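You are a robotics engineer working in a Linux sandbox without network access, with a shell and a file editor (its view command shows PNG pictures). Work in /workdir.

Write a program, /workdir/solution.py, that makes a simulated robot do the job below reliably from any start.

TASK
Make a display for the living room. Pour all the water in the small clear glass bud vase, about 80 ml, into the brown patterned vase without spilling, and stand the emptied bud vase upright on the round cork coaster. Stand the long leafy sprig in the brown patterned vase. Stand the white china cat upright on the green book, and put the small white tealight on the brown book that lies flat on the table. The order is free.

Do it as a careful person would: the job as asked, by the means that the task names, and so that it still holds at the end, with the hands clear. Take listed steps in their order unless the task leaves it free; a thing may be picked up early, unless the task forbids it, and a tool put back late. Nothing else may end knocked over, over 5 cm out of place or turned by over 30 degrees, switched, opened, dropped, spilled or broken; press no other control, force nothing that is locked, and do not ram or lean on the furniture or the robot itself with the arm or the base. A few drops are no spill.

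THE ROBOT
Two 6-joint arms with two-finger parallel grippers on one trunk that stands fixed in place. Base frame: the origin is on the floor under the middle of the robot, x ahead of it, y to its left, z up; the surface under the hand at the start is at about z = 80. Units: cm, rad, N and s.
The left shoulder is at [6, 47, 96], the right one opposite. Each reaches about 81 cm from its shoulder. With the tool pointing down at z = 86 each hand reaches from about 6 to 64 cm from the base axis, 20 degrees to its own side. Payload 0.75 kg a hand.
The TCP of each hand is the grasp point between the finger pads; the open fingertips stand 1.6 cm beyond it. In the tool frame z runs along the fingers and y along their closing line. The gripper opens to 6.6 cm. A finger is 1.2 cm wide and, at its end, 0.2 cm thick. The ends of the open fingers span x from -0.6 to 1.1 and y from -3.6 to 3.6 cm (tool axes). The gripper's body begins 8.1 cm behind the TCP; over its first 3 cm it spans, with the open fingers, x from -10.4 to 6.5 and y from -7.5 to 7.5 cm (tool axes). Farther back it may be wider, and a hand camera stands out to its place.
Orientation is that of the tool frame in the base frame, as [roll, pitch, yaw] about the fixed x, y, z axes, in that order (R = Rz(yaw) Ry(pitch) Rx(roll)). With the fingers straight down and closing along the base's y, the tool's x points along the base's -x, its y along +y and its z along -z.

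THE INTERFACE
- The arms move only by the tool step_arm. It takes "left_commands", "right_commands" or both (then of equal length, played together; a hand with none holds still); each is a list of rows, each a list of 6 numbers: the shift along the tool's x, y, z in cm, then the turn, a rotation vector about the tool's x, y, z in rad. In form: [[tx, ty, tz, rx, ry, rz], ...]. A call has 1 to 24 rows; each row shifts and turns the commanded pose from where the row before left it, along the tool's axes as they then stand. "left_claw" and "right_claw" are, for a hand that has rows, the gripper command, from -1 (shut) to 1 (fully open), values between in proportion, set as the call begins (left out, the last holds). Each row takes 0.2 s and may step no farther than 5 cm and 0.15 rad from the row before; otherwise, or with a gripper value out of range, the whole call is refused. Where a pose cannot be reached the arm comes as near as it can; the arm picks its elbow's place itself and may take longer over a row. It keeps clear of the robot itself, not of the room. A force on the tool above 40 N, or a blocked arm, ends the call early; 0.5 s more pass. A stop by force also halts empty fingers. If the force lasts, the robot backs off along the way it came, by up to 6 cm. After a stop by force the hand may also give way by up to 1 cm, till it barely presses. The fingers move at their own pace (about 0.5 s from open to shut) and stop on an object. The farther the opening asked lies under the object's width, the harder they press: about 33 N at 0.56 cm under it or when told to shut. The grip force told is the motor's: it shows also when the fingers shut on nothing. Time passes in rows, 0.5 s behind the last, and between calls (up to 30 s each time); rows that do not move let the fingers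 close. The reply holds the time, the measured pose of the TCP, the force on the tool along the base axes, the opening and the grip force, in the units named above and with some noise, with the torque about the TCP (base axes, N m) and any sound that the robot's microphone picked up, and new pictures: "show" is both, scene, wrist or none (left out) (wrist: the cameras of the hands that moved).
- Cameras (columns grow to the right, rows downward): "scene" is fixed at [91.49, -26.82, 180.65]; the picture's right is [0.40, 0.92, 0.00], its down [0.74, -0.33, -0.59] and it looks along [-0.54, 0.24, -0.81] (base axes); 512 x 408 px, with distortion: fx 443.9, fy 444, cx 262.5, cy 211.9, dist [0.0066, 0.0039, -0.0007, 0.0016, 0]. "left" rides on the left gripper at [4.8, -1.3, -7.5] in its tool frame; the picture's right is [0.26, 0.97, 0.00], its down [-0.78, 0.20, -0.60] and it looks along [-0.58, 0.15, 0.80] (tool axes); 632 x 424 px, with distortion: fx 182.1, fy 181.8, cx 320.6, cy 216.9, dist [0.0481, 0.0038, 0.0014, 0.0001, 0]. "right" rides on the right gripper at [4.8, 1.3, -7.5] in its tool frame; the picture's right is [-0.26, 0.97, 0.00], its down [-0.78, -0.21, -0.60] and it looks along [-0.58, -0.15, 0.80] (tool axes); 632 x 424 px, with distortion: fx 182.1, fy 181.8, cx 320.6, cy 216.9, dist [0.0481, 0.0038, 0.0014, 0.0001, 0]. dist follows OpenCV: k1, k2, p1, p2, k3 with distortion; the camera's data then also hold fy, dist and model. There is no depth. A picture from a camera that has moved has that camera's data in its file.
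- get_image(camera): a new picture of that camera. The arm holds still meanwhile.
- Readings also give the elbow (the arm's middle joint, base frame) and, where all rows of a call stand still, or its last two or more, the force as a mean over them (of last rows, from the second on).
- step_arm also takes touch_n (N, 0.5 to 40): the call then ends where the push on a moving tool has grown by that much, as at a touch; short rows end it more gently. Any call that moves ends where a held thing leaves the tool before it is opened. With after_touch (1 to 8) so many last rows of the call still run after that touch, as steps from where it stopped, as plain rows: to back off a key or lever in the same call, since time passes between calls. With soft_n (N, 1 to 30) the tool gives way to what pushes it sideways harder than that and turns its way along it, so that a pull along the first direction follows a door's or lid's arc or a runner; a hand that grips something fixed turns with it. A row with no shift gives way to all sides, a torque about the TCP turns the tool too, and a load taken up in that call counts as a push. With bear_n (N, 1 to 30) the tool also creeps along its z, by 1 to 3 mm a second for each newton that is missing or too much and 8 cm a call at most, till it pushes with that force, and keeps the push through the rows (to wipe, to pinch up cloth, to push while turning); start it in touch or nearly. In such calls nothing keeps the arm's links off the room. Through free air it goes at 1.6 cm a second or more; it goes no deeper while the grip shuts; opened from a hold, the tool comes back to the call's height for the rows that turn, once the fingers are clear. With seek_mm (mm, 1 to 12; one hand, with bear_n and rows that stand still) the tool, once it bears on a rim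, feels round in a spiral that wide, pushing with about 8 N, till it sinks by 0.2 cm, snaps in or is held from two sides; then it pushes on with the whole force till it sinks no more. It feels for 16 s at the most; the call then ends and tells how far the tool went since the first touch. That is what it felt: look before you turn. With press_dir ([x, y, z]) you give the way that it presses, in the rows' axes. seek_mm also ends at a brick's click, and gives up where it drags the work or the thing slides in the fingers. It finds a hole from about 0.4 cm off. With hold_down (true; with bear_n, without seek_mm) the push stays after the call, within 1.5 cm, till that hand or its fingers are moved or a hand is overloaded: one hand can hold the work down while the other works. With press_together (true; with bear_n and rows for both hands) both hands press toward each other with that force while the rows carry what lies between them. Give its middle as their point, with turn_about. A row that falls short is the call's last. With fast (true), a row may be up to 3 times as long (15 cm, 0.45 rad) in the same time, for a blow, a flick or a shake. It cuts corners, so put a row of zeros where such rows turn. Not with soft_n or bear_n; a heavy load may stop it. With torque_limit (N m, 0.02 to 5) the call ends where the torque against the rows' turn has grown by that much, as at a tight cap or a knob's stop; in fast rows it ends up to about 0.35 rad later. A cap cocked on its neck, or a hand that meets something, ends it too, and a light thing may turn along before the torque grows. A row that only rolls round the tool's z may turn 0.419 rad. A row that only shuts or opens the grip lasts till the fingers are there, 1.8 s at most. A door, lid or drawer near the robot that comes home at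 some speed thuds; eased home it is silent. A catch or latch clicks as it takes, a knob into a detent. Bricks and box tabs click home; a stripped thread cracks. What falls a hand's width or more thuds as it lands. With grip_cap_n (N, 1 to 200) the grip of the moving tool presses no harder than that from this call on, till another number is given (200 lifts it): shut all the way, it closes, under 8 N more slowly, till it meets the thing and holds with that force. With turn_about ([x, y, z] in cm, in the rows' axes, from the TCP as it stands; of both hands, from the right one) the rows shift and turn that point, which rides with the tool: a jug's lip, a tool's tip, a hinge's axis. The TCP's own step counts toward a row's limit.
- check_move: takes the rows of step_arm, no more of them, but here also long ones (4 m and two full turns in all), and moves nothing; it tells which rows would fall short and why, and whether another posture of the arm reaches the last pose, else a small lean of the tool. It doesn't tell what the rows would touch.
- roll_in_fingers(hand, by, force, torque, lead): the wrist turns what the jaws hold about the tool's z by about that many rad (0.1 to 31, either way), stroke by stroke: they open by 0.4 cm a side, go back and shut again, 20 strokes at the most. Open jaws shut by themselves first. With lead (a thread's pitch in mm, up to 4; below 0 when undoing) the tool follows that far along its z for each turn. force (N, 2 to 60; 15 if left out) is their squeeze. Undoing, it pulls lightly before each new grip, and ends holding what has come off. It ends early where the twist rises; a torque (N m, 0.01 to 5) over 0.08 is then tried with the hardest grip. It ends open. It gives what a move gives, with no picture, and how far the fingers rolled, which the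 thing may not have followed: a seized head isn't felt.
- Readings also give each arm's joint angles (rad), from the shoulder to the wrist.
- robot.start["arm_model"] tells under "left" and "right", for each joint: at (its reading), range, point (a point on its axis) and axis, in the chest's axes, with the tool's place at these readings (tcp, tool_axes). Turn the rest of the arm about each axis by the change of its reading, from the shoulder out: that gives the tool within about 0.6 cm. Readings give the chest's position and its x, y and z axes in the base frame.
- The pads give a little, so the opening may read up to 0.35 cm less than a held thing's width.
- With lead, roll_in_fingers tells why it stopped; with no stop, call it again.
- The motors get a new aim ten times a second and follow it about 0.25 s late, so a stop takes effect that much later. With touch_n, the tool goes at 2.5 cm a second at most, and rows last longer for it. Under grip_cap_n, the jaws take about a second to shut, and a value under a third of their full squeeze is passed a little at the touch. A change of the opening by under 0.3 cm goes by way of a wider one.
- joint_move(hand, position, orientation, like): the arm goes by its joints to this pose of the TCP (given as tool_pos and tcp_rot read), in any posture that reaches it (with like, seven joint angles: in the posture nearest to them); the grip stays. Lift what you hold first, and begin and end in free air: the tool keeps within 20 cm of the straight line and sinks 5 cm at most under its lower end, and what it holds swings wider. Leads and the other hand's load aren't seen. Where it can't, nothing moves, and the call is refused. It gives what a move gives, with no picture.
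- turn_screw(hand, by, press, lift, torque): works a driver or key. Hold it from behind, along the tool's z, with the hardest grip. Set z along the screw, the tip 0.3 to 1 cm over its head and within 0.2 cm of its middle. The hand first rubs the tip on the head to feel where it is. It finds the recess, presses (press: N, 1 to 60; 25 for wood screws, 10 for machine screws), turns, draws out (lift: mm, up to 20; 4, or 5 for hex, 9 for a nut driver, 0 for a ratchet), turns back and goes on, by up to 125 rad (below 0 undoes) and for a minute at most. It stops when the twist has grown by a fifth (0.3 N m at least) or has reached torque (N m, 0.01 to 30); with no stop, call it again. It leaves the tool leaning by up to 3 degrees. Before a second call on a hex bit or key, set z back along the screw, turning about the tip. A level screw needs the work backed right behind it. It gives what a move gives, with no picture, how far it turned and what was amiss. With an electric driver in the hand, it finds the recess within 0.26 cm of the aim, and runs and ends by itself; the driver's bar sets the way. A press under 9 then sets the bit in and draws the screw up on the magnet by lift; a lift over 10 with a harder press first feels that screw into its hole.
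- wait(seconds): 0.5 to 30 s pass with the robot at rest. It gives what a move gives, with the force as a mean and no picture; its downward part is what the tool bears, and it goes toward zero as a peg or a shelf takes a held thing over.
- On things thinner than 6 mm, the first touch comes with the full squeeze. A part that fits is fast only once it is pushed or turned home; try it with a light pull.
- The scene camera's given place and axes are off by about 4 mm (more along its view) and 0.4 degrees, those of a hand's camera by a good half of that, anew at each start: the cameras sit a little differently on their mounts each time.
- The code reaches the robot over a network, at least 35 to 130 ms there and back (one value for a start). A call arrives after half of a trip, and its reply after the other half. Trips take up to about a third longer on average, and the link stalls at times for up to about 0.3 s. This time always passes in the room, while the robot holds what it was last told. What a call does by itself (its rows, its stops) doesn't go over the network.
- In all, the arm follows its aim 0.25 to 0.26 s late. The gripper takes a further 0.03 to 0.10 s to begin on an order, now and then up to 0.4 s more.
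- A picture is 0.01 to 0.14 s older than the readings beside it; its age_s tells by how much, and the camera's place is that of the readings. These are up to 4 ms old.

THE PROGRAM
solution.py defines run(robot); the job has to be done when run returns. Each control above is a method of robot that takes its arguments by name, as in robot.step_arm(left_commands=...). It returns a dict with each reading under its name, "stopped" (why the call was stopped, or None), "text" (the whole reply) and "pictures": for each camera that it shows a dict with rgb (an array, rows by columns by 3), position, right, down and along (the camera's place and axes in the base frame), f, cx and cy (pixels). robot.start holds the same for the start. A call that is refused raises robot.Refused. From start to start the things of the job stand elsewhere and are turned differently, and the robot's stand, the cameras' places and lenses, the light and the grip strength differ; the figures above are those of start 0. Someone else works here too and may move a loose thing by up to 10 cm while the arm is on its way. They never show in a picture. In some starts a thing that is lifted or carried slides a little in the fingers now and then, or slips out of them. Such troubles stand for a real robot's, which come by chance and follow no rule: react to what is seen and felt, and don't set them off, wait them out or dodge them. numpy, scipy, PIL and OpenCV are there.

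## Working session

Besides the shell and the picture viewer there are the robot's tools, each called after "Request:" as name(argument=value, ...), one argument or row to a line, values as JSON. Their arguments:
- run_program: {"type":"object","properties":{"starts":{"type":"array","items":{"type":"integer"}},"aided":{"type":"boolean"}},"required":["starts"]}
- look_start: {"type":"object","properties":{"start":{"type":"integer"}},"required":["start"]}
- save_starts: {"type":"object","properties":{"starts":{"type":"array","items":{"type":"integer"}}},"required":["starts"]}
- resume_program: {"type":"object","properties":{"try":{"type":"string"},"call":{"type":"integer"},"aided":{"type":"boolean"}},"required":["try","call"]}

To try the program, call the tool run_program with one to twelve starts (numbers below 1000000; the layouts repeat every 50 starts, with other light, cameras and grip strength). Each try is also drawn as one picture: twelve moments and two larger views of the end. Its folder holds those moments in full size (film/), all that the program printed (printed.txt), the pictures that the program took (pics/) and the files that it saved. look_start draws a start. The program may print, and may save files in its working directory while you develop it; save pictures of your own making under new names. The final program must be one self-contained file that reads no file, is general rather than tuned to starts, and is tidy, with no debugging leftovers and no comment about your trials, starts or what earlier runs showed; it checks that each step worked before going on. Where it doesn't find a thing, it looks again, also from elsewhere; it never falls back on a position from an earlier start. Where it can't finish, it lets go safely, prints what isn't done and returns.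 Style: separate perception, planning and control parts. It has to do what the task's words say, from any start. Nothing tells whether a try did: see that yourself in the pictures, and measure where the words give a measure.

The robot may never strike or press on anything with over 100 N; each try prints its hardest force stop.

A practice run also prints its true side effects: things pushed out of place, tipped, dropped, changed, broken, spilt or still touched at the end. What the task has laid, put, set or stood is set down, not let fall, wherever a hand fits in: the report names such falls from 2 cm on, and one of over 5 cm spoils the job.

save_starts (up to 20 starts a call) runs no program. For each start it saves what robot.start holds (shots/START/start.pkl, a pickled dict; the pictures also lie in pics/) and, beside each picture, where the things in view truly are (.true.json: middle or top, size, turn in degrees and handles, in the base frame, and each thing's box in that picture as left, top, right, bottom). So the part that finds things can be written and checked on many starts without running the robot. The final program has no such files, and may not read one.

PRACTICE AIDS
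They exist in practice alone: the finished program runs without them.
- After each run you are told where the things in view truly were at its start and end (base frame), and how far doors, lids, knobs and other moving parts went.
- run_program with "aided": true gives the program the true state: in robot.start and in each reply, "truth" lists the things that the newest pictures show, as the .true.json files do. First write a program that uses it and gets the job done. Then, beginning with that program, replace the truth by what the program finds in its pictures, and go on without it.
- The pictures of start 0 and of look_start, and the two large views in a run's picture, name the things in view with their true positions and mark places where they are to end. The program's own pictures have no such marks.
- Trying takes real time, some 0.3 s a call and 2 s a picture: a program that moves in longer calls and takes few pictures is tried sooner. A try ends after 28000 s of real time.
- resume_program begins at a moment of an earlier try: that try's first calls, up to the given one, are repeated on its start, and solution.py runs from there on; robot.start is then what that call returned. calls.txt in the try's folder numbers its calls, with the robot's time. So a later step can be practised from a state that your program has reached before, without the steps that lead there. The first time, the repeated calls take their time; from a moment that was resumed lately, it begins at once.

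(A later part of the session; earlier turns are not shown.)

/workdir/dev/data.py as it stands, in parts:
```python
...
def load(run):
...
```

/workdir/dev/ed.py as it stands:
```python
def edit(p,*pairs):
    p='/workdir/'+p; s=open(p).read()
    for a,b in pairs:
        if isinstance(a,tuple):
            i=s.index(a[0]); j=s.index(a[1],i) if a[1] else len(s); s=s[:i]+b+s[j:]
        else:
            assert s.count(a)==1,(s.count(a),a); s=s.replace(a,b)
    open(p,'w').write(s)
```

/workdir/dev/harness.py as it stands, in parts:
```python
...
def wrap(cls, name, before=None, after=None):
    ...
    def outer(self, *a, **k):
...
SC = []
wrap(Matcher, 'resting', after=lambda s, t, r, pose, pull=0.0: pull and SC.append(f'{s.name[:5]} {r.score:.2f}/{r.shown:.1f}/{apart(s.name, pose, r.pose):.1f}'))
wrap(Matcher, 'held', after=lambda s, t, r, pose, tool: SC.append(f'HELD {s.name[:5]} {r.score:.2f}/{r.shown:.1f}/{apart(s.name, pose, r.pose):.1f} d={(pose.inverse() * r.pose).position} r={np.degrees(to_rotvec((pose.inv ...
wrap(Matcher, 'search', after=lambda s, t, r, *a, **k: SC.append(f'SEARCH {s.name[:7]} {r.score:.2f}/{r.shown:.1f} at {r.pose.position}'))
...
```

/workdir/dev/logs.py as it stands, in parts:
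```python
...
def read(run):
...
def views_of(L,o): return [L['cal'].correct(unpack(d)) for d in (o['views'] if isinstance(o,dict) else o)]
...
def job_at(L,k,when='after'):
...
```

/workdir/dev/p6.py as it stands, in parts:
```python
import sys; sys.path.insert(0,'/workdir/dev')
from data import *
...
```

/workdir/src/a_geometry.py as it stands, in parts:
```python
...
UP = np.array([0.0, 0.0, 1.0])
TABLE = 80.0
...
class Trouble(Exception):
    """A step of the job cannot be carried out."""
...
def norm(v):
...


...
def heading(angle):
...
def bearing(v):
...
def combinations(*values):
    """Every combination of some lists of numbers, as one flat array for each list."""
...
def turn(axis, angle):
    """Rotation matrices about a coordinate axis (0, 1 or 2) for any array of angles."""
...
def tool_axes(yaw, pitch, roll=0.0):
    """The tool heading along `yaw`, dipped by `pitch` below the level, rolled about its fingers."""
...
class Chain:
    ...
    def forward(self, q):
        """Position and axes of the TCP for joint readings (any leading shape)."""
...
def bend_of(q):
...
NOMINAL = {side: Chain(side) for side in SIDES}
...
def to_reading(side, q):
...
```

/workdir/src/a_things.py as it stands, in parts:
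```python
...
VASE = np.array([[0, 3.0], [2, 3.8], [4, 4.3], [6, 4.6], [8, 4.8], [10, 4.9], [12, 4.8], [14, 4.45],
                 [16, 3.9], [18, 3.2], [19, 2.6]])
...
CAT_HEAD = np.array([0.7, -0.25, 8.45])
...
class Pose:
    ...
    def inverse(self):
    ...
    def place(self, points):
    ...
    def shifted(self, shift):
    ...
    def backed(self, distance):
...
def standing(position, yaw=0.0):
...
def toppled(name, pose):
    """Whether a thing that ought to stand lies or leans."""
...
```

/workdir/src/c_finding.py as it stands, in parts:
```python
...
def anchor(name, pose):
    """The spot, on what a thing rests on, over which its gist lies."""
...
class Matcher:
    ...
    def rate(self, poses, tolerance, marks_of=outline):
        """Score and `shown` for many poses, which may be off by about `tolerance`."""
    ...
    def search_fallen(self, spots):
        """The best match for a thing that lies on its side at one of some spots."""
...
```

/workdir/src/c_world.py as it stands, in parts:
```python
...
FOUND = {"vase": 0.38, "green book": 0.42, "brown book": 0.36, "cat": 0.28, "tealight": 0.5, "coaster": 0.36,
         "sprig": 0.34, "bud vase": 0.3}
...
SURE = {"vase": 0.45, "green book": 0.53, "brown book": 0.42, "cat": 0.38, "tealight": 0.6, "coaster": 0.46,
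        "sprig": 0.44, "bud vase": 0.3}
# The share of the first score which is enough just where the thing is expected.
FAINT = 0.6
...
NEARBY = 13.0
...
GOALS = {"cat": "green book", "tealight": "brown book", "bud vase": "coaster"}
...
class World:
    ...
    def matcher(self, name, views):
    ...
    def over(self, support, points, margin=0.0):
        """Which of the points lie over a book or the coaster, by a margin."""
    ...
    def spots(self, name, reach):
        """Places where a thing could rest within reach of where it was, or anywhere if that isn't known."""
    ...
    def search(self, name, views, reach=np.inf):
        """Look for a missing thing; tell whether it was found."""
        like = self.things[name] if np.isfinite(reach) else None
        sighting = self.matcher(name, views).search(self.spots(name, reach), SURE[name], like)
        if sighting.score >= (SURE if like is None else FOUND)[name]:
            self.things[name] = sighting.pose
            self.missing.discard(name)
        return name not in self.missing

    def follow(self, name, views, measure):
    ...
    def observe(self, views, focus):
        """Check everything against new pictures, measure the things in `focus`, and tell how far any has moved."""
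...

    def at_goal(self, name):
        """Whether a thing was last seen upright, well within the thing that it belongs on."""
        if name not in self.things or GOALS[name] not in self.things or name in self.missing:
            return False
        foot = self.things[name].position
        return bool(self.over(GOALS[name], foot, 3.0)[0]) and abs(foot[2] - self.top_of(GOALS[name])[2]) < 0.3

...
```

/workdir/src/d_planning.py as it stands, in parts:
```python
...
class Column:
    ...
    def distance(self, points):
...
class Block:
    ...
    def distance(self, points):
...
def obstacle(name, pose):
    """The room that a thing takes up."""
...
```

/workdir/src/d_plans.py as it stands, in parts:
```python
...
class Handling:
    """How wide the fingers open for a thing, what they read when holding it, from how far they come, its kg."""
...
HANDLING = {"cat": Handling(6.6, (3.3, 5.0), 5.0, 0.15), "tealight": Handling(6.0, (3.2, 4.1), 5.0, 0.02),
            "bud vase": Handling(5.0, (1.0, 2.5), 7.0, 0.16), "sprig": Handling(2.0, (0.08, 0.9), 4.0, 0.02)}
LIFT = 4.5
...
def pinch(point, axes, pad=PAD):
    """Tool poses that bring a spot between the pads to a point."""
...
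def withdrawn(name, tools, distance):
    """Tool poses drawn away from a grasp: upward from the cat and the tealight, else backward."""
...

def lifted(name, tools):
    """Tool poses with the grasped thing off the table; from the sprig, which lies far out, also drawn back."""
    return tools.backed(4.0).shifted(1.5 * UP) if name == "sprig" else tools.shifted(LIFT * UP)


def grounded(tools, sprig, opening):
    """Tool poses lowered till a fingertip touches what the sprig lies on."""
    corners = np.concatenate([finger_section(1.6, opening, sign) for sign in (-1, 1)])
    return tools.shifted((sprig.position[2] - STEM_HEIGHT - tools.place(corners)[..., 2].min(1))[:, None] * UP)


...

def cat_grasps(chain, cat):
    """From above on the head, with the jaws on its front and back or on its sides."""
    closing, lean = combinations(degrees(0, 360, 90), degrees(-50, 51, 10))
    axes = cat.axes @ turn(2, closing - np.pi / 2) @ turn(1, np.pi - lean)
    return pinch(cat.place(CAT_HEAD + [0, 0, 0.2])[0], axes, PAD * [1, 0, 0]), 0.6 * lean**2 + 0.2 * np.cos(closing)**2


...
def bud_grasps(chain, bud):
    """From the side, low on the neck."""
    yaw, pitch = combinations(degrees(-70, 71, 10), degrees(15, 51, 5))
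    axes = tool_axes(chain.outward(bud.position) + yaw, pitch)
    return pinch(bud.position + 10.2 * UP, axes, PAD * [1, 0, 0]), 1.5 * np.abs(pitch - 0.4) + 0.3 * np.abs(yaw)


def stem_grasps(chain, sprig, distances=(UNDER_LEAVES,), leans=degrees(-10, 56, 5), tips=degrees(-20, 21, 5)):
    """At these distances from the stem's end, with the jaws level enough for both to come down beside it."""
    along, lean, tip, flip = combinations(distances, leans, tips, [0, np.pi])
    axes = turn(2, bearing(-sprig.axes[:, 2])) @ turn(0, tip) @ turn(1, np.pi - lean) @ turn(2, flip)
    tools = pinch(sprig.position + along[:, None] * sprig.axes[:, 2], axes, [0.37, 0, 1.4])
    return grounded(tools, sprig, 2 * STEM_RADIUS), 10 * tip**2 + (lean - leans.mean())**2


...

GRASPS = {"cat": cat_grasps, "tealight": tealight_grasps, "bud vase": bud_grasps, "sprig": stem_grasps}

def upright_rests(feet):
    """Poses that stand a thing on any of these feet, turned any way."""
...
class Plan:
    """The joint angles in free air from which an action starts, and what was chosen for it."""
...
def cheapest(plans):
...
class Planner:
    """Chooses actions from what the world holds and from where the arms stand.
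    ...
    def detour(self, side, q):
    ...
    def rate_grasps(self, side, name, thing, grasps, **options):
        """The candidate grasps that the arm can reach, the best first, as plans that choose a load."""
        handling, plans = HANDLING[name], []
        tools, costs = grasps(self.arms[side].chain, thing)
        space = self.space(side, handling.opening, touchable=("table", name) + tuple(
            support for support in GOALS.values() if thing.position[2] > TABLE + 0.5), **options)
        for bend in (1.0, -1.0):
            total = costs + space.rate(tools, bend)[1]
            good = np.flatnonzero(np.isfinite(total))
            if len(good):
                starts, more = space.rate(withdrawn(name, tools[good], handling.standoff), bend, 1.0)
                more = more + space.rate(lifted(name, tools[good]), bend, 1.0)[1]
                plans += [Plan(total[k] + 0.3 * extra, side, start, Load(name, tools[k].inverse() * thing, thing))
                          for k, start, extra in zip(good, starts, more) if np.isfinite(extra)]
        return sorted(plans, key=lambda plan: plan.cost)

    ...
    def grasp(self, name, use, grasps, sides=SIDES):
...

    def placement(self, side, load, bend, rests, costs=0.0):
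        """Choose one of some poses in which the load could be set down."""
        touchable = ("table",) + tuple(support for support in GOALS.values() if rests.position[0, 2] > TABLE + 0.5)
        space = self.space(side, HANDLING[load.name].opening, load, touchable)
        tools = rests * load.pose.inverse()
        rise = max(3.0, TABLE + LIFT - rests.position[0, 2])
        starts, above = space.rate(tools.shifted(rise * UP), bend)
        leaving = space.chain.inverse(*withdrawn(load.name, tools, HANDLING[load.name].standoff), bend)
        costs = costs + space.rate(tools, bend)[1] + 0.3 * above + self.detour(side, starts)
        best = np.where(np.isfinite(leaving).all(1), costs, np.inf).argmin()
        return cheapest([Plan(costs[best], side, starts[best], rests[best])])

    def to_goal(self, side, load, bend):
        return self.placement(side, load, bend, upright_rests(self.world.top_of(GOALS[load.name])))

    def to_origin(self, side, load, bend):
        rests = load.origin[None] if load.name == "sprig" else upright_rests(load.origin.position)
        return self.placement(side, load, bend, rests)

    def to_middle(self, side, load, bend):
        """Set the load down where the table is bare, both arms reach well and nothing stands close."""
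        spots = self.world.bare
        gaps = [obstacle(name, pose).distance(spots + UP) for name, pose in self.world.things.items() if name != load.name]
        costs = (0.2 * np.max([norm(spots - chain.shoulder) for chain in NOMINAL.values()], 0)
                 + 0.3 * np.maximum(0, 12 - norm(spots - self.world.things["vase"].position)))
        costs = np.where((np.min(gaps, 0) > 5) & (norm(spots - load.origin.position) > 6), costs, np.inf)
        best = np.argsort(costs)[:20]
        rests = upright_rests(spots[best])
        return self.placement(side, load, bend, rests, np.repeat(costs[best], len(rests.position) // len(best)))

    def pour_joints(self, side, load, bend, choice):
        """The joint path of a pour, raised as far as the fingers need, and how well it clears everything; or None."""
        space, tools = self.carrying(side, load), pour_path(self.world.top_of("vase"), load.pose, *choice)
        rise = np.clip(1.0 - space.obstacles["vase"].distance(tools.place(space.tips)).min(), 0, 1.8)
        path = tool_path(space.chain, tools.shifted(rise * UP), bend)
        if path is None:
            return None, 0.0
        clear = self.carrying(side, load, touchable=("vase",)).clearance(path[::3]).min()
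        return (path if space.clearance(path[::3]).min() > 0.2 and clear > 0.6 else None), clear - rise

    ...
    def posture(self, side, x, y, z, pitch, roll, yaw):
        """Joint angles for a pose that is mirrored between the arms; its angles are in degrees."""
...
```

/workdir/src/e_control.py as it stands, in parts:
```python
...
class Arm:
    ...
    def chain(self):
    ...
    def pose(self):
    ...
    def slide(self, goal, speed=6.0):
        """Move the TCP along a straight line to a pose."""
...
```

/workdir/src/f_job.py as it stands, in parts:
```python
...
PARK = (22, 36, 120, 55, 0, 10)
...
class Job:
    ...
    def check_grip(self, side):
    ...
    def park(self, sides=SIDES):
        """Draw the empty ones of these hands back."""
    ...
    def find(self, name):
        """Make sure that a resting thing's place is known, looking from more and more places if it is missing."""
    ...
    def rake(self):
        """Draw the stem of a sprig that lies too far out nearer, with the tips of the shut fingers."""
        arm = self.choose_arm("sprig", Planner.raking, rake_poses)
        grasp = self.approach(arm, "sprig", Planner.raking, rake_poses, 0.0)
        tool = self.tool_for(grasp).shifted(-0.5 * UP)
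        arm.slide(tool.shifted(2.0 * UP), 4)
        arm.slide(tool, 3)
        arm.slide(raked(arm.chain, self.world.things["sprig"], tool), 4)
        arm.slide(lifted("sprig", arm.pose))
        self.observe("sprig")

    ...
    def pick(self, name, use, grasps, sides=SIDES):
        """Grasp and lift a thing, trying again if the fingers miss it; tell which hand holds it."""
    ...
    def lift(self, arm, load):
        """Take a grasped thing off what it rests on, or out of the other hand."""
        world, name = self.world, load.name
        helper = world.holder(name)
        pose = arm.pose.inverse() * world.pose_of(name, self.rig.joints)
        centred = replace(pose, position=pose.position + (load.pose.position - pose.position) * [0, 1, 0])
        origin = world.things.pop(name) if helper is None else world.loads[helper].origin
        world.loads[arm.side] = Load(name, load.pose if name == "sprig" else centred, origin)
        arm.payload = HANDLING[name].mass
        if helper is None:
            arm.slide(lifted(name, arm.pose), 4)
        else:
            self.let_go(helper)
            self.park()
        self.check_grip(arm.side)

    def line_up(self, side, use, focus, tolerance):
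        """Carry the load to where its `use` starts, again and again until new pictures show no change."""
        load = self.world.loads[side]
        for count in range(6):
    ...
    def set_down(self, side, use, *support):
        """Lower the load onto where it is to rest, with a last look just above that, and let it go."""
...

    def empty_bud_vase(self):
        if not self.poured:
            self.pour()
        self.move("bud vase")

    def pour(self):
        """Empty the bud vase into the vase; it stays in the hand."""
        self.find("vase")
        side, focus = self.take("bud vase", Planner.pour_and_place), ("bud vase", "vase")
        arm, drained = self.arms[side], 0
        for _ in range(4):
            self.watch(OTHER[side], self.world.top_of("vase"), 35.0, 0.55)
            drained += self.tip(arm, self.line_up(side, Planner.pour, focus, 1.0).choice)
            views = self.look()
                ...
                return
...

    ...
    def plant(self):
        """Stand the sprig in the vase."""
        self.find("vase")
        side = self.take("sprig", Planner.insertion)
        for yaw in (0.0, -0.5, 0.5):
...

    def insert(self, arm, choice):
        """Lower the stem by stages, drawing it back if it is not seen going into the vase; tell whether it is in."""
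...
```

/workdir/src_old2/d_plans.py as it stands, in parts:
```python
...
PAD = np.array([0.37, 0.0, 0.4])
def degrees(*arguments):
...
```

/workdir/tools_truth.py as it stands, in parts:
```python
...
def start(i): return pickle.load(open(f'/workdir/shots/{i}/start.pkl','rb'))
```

View /workdir/view/a.png

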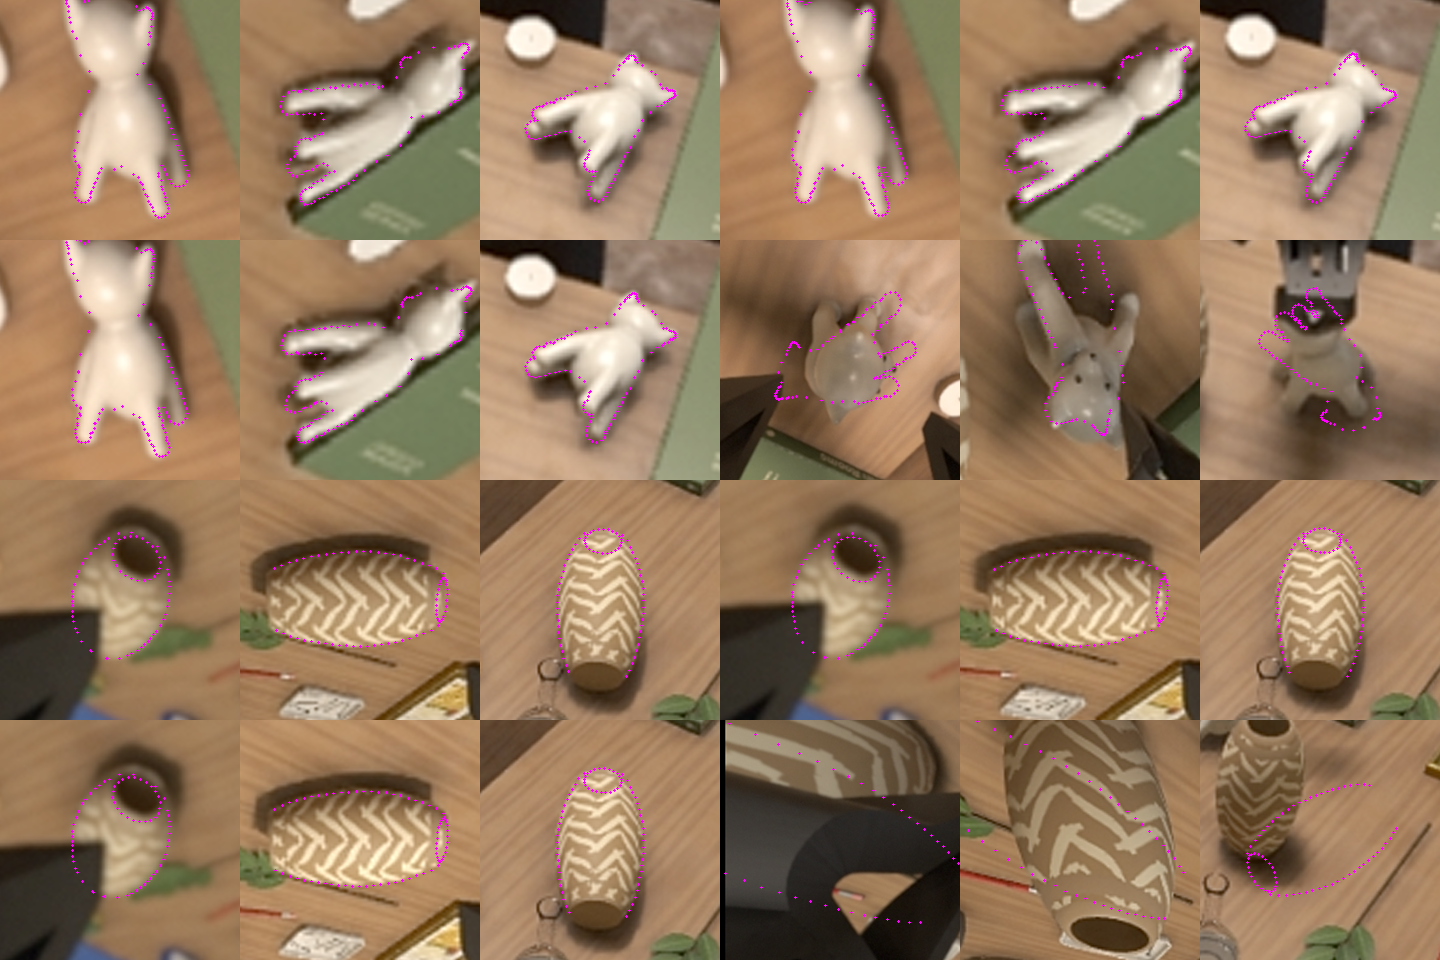

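```bash
cd /workdir; cat > /tmp/e1.py <<'EOF'
import sys; sys.path.insert(0,'/workdir/dev')
from ed import edit
edit('src/c_world.py',
('''# The share of the first score''','''# The score from which a match counts as the thing lying on its side.
FALLEN = {"vase": 0.31, "cat": 0.34, "bud vase": 0.3}
# The share of the first score'''),
('''        if sighting.score >= (SURE if like is None else FOUND)[name]:
            self.things[name] = sighting.pose
            self.missing.discard(name)
        return name not in self.missing
''','''        needed = (SURE if like is None else FOUND)[name]
        if name in FALLEN and like is not None and sighting.score < SURE[name]:
            fallen = self.matcher(name, views).search_fallen(self.spots(name, reach))
            if fallen.score >= max(FALLEN[name], sighting.score + 0.05):
                sighting, needed = fallen, FALLEN[name]
        if sighting.score >= needed:
            self.things[name] = sighting.pose
            self.missing.discard(name)
        return name not in self.missing
'''),
('''        if name not in self.things or GOALS[name] not in self.things or name in self.missing:
            return False
        foot = self.things[name].position
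''','''        if name not in self.things or GOALS[name] not in self.things or name in self.missing or self.lies(name):
            return False
        foot = self.things[name].position
'''),
('''    def at_goal(self, name):''','''    def lies(self, name):
        return name in self.things and toppled(name, self.things[name])

    def at_goal(self, name):'''))
edit('src/d_plans.py',
('''"sprig": Handling(2.0, (0.08, 0.9), 4.0, 0.02)}''','''"sprig": Handling(2.0, (0.08, 0.9), 4.0, 0.02),
            "vase": Handling(3.0, (0.12, 1.6), 6.0, 0.4)}'''),
(('def lifted(name, tools):','def grounded('),'''def lifted(name, thing, tools):
    """Tool poses with the grasped thing off the table, even if a toppled one swings down.

    From the sprig, which lies far out, they are also drawn back.
    """
    if name == "sprig":
        return tools.backed(4.0).shifted(1.5 * UP)
    hanging = norm(tools.position - thing.position) - (tools.position - anchor(name, thing))[..., 2]
    return tools.shifted(np.multiply.outer(LIFT + toppled(name, thing) * hanging, UP))


'''),
('''def cat_grasps(chain, cat):
    """From above on the head, with the jaws on its front and back or on its sides."""
''','''def lying_grasps(thing, point):
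    """On a spot of a toppled thing, with the jaws level; best leaning toward its top, so as to end up steep."""
    lean, flip = combinations(degrees(-15, 66, 5), [0, np.pi])
    axes = turn(2, bearing(-thing.axes[:, 2])) @ turn(1, np.pi - lean) @ turn(2, flip)
    return pinch(thing.place(point)[0], axes, PAD), (lean - 0.75)**2


def cat_grasps(chain, cat):
    """From above on the head, with the jaws on its front and back or on its sides."""
    if toppled("cat", cat):
        return lying_grasps(cat, CAT_HEAD)
'''),
('''    """From the side, low on the neck."""
''','''    """From the side, low on the neck."""
    if toppled("bud vase", bud):
        return lying_grasps(bud, 10.2 * UP)
'''),
('''def stem_grasps(chain, sprig,''','''def rim_grasps(chain, vase):
    """On the wall at either side of a toppled vase's mouth, with one finger inside."""
    side, pitch, flip = combinations([1, -1], degrees(15, 51, 5), [0, np.pi])
    down, taper = bearing(-vase.axes[:, 2]), np.arctan2(VASE[-2, 1] - VASE[-1, 1], VASE[-1, 0] - VASE[-2, 0])
    wall = vase.place(VASE[-2, 0] * UP) + (VASE[-2, 1] - 0.2) * heading(down + side * np.pi / 2)
    return pinch(wall, tool_axes(down + side * taper, pitch, flip), PAD), (pitch - 0.55)**2


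def stem_grasps(chain, sprig,'''),
('''"sprig": stem_grasps}''','''"sprig": stem_grasps,
          "vase": rim_grasps}'''),
('space.rate(lifted(name, tools[good]), bend, 1.0)','space.rate(lifted(name, thing, tools[good]), bend, 1.0)'),
(('    def placement(self, side, load, bend, rests, costs=0.0):','    def to_goal('),
'''    def placement(self, side, load, bend, rests, costs=0.0):
        """Choose one of some poses in which the load could be set down; to right it, the wrist may bend over."""
        touchable = ("table",) + tuple(support for support in GOALS.values() if rests.position[0, 2] > TABLE + 0.5)
        space = self.space(side, HANDLING[load.name].opening, load, touchable)
        tools, plans = rests * load.pose.inverse(), []
        rise = max(3.0, TABLE + LIFT - rests.position[0, 2])
        for way in (bend, -bend) if toppled(load.name, load.origin) else (bend,):
            starts, above = space.rate(tools.shifted(rise * UP), way)
            leaving = space.chain.inverse(*withdrawn(load.name, tools, HANDLING[load.name].standoff), way)
            total = costs + space.rate(tools, way)[1] + 0.3 * above + self.detour(side, starts) + (way != bend)
            best = np.where(np.isfinite(leaving).all(1), total, np.inf).argmin()
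            plans.append(Plan(total[best], side, starts[best], rests[best]))
        return cheapest(plans)

'''),
('upright_rests(load.origin.position)','upright_rests(anchor(load.name, load.origin))'),
('''        gaps = [obstacle(name, pose).distance(spots + UP) for name, pose in self.world.things.items() if name != load.name]
        costs = (0.2 * np.max([norm(spots - chain.shoulder) for chain in NOMINAL.values()], 0)
                 + 0.3 * np.maximum(0, 12 - norm(spots - self.world.things["vase"].position)))
        costs = np.where((np.min(gaps, 0) > 5) & (norm(spots - load.origin.position) > 6), costs, np.inf)
''','''        gaps = {name: obstacle(name, pose).distance(spots + UP) for name, pose in self.world.things.items()
                if name != load.name}
        costs = (0.2 * np.max([norm(spots - chain.shoulder) for chain in NOMINAL.values()], 0)
                 + 0.3 * np.maximum(0, 8.5 - gaps.get("vase", np.inf)))
        costs = np.where((np.min(list(gaps.values()), 0) > 5) & (norm(spots - load.origin.position) > 6), costs, np.inf)
'''))
edit('src/f_job.py',
('arm.slide(lifted("sprig", arm.pose))','arm.slide(lifted("sprig", self.world.things["sprig"], arm.pose))'),
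('''            arm.slide(lifted(name, arm.pose), 4)
''','''            arm.slide(lifted(name, origin, arm.pose), 4)
'''),
('''        self.check_grip(arm.side)

    def line_up(''','''        self.check_grip(arm.side)
        if toppled(name, origin):
            self.observe(name)

    def line_up('''),
('''        """Empty the bud vase into the vase; it stays in the hand."""
        self.find("vase")
''','''        """Empty the bud vase into the vase; it stays in the hand."""
        self.stand_up("vase")
        self.stand_up("bud vase")
'''),
('''        """Stand the sprig in the vase."""
        self.find("vase")
''','''        """Stand the sprig in the vase."""
        self.stand_up("vase")
'''),
('''    def empty_bud_vase(self):''','''    def stand_up(self, name):
        """Find a thing and, if it has fallen over, stand it on its foot again."""
        self.find(name)
        if self.world.lies(name):
            self.set_down(self.pick(name, Planner.upright, GRASPS[name]), Planner.upright)
            self.park()
        if self.world.lies(name) or name in self.world.missing:
            raise Trouble(f"the {name} does not stand")

    def empty_bud_vase(self):'''))
edit('src/d_plans.py',
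('''    def pour_joints(self''','''    def upright(self, side, load, bend):
        """Stand a toppled load up where it lay, or else where there is room."""
        return self.to_origin(side, load, bend) or self.to_middle(side, load, bend)

    def pour_joints(self'''))
EOF
python3 /tmp/e1.py; sed -i 's/after=lambda s, t, r, pose, tool:/after=lambda s, t, r, pose, tool, widest:/' dev/harness.py
cat >> dev/harness.py <<'EOF'
wrap(Matcher, 'search_fallen', after=lambda s, t, r, *a, **k: SC.append(f'FALLEN {s.name[:7]} {r.score:.2f}/{r.shown:.1f} at {r.pose.position} axis {r.pose.axes[:, 2]}'))
EOF
cd dev; export OMP_NUM_THREADS=1; cat > f2.py <<'EOF'
# grasps on fallen things: name RUN:k ; tries every yaw
from logs import *
name=sys.argv[1]; run,k=sys.argv[2].split(':'); L=read(run); job=job_at(L,int(k),'before'); w=job.world
o=L['obs'][int(k)]; s=w.matcher(name,views_of(L,o)).search_fallen(w.spots(name,NEARBY)); w.missing.discard(name)
for a in job.arms.values(): job.rig.readings[a.side+'_joint angles']=to_reading(a.side,job.planner.posture(a.side,*PARK))
c=anchor(name,s.pose)+(np.r_[[float(x) for x in sys.argv[3].split(',')],0] if len(sys.argv)>3 else 0)
for yaw in range(0,360,30):
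    w.things[name]=standing(c,np.radians(yaw))*s.pose.shifted(-anchor(name,s.pose)); out=[]; t=time.process_time()
    for use in (Planner.to_goal,Planner.to_middle) if name!='vase' else (Planner.upright,):
        p=job.planner.grasp(name,use,GRASPS[name])
        if p is None: out.append('none'); continue
        then=use(Planner(job.arms,w,True),p.side,p.choice,bend_of(p.start)); ch=job.arms[p.side].chain
        out.append('%s %.1f q %s pitch %.0f -> %s pitch %.0f'%(p.side,p.cost,p.start.round(1),np.degrees(np.arcsin(-ch.forward(p.start)[1][2,2])),then.start.round(1),np.degrees(np.arcsin(-ch.forward(then.start)[1][2,2])))); break
    print(yaw,'head toward %.0f'%np.degrees(bearing(w.things[name].axes[:,2])),' | '.join(out),'%.1fs'%(time.process_time()-t))
EOF
python3 f2.py cat 017_start35:3 0,-2 | sed 's/  */ /g'; python3 f2.py vase 017_start55:11 -3,2| sed 's/  */ /g'
```

```text
0 head toward 149 left 0.8 q [-0.9 0.1 2.1 0.2 0.6 -0.5] pitch 70 -> [ 0.1 0.2 2.2 -1.2 1.5 -0.6] pitch 20 0.1s
30 head toward 179 none | none 0.0s
60 head toward -151 left 0.9 q [-1.1 0.4 1.7 0.4 1.1 -1.7] pitch 70 -> [ 0.1 0.2 2.2 -1.2 1.5 -0.6] pitch 20 0.1s
90 head toward -121 left 1.6 q [-1.1 0.6 1.4 0.4 1.4 -2.1] pitch 65 -> [ 0. 0.2 2.2 -1.1 1.4 -0.7] pitch 25 0.1s
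120 head toward -91 left 2.7 q [-0.9 0.6 1.3 0.1 1.4 0.7] pitch 80 -> [-1.2 0.3 2.4 1.3 1.5 -2.5] pitch 10 0.1s
150 head toward -61 left 3.1 q [-0.9 0.6 1.3 0. 1.4 -2.9] pitch 80 -> [ 0.1 0.3 2.4 -1.4 1.5 -0.4] pitch 10 0.1s
180 head toward -31 left 1.3 q [-0.8 0.7 1.1 -0.1 1.6 -0.2] pitch 75 -> [-1.2 0.2 2.4 1.3 1.5 -2.5] pitch 15 0.1s
210 head toward -1 left 0.7 q [-0.6 0.8 1.1 -0.3 1.8 -0.5] pitch 60 -> [-1.1 0.1 2.2 1. 1.4 -2.3] pitch 30 0.1s
240 head toward 29 left 0.7 q [-0.5 0.7 1.4 -0.6 1.6 -0.8] pitch 50 -> [-1. 0.1 2.1 0.8 1.4 -2.2] pitch 40 0.1s
270 head toward 59 left 0.7 q [-0.5 0.4 1.8 -0.7 1.1 2.1] pitch 55 -> [-1. 0.2 2.1 0.9 1.5 0.9] pitch 35 0.1s
300 head toward 89 left 0.8 q [-0.6 0.2 2.1 -0.7 0.7 1.6] pitch 60 -> [-1.1 0.2 2.1 0.9 1.5 0.8] pitch 30 0.1s
330 head toward 119 left 0.8 q [-0.8 0.2 2. -0.1 0.7 0.4] pitch 75 -> [ 0.1 0.2 2.4 -1.4 1.4 -0.5] pitch 15 0.1s
0 head toward 120 left 1.1 q [-0.6 0.5 1.7 -1.2 0.8 -1.4] pitch 40 -> [-0.9 0.7 0.8 0.1 0.9 0.6] pitch 46 0.3s
30 head toward 150 right 1.0 q [ 1.3 0.8 1.4 -1.3 1.1 2. ] pitch 25 -> [0.7 0.5 1.1 0. 1. 2.1] pitch 55 0.3s
60 head toward -180 right 0.9 q [ 1.2 0.7 1.2 -0.8 1.5 -1.1] pitch 40 -> [0.8 0.4 1.3 0.1 0.7 0.7] pitch 46 0.3s
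90 head toward -150 right 1.0 q [ 1.1 0.4 1.9 -1.1 0.9 -1.2] pitch 40 -> [0.8 0.4 1.3 0.1 0.7 0.7] pitch 46 0.1s
120 head toward -120 right 1.1 q [ 0.3 0.5 2. 1.5 1.1 -2.3] pitch 25 -> [0.7 0.5 1.1 0. 1. 2.1] pitch 55 0.1s
150 head toward -90 right 1.1 q [ 0.5 0.4 1.8 0.8 0.5 -1.1] pitch 50 -> [ 0.9 0.4 1.4 -0.6 0.6 -1.7] pitch 39 0.1s
180 head toward -60 none 0.0s
210 head toward -30 none 0.0s
240 head toward 0 none 0.0s
270 head toward 30 none 0.0s
300 head toward 60 left 9.6 q [-0.4 0.9 1.2 -1.4 1. 1.8] pitch 25 -> [-1. 0.4 1.2 0.1 0.9 1.8] pitch 55 0.5s
330 head toward 90 left 1.1 q [-0.5 0.9 1. -1. 1.5 -1.4] pitch 40 -> [-0.9 0.7 0.8 0.1 0.9 0.6] pitch 46 0.2s
```

```bash
cd /workdir; ls; ls dev; wc -l src/*.py; cat dev/mk.sh
```

```text
__pycache__
dev
pics
runs
shots
solution.py
src
src_old1
src_old2
src_old3
src_old4
src_old5
start0
tools_truth.py
view
ba.py
base_dev.py
c1.py
c10.py
c2.py
c3.py
c4.py
c5.py
c6.py
c7.py
c8.py
c9.py
cache.json
cache.py
cal5_3.pkl
cal5_9.pkl
camlib.py
cat1.py
cat2.py
catdata.pkl
cl.py
cr.py
data.py
devjob.py
dv.py
ed.py
exp1.py
exp2.py
exp3.py
exp4.py
exp5.py
exp6.py
exp7.py
exp_rise.py
f1.py
f2.py
fake.py
fdbg.py
fr1.py
g1.py
g2.py
h1.py
h2.py
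harness.py
kin.py
l1.py
l2.py
lib.py
logs.py
mk.sh
mkcache.py
mos.py
mv.py
p1.py
p2.py
p3.py
p4.py
p5.py
p6.py
pp.py
pq.py
pts0.pkl
pts2.pkl
pts3.pkl
pts5.pkl
q1.py
q2.py
q3.py
q4.py
q5.py
q6.py
ref0.pkl
ref2.pkl
ref3.pkl
ref5.pkl
ref9.pkl
reg.py
reg0.pkl
reg2.pkl
reg3.pkl
reg5.pkl
regb0.pkl
regb2.pkl
regb3.pkl
regb5.pkl
rk.py
s1.py
s2.py
s3.py
sc.py
show.py
sol_exp3.py
t1.py
t2.py
t3.py
t4.py
t5.py
t6.py
t7.py
t8.py
th0.pkl
th2.pkl
th3.pkl
th5.pkl
tp.py
tr.py
trb0.pkl
trb2.pkl
trb3.pkl
trb5.pkl
trb9.pkl
trk0.pkl
trk2.pkl
trk3.pkl
trk5.pkl
trk9.pkl
v1.py
v2.py
v3.py
v4.py
w1.py
   164 src/a_geometry.py
   128 src/a_things.py
   277 src/b_camera.py
   333 src/c_finding.py
   193 src/c_world.py
   226 src/d_planning.py
   382 src/d_plans.py
   183 src/e_control.py
   478 src/f_job.py
  2364 total
#!/bin/bash
cd /workdir; cat $(LC_ALL=C ls src/*.py) "$@" > solution.py; python3 -m py_compile solution.py
```

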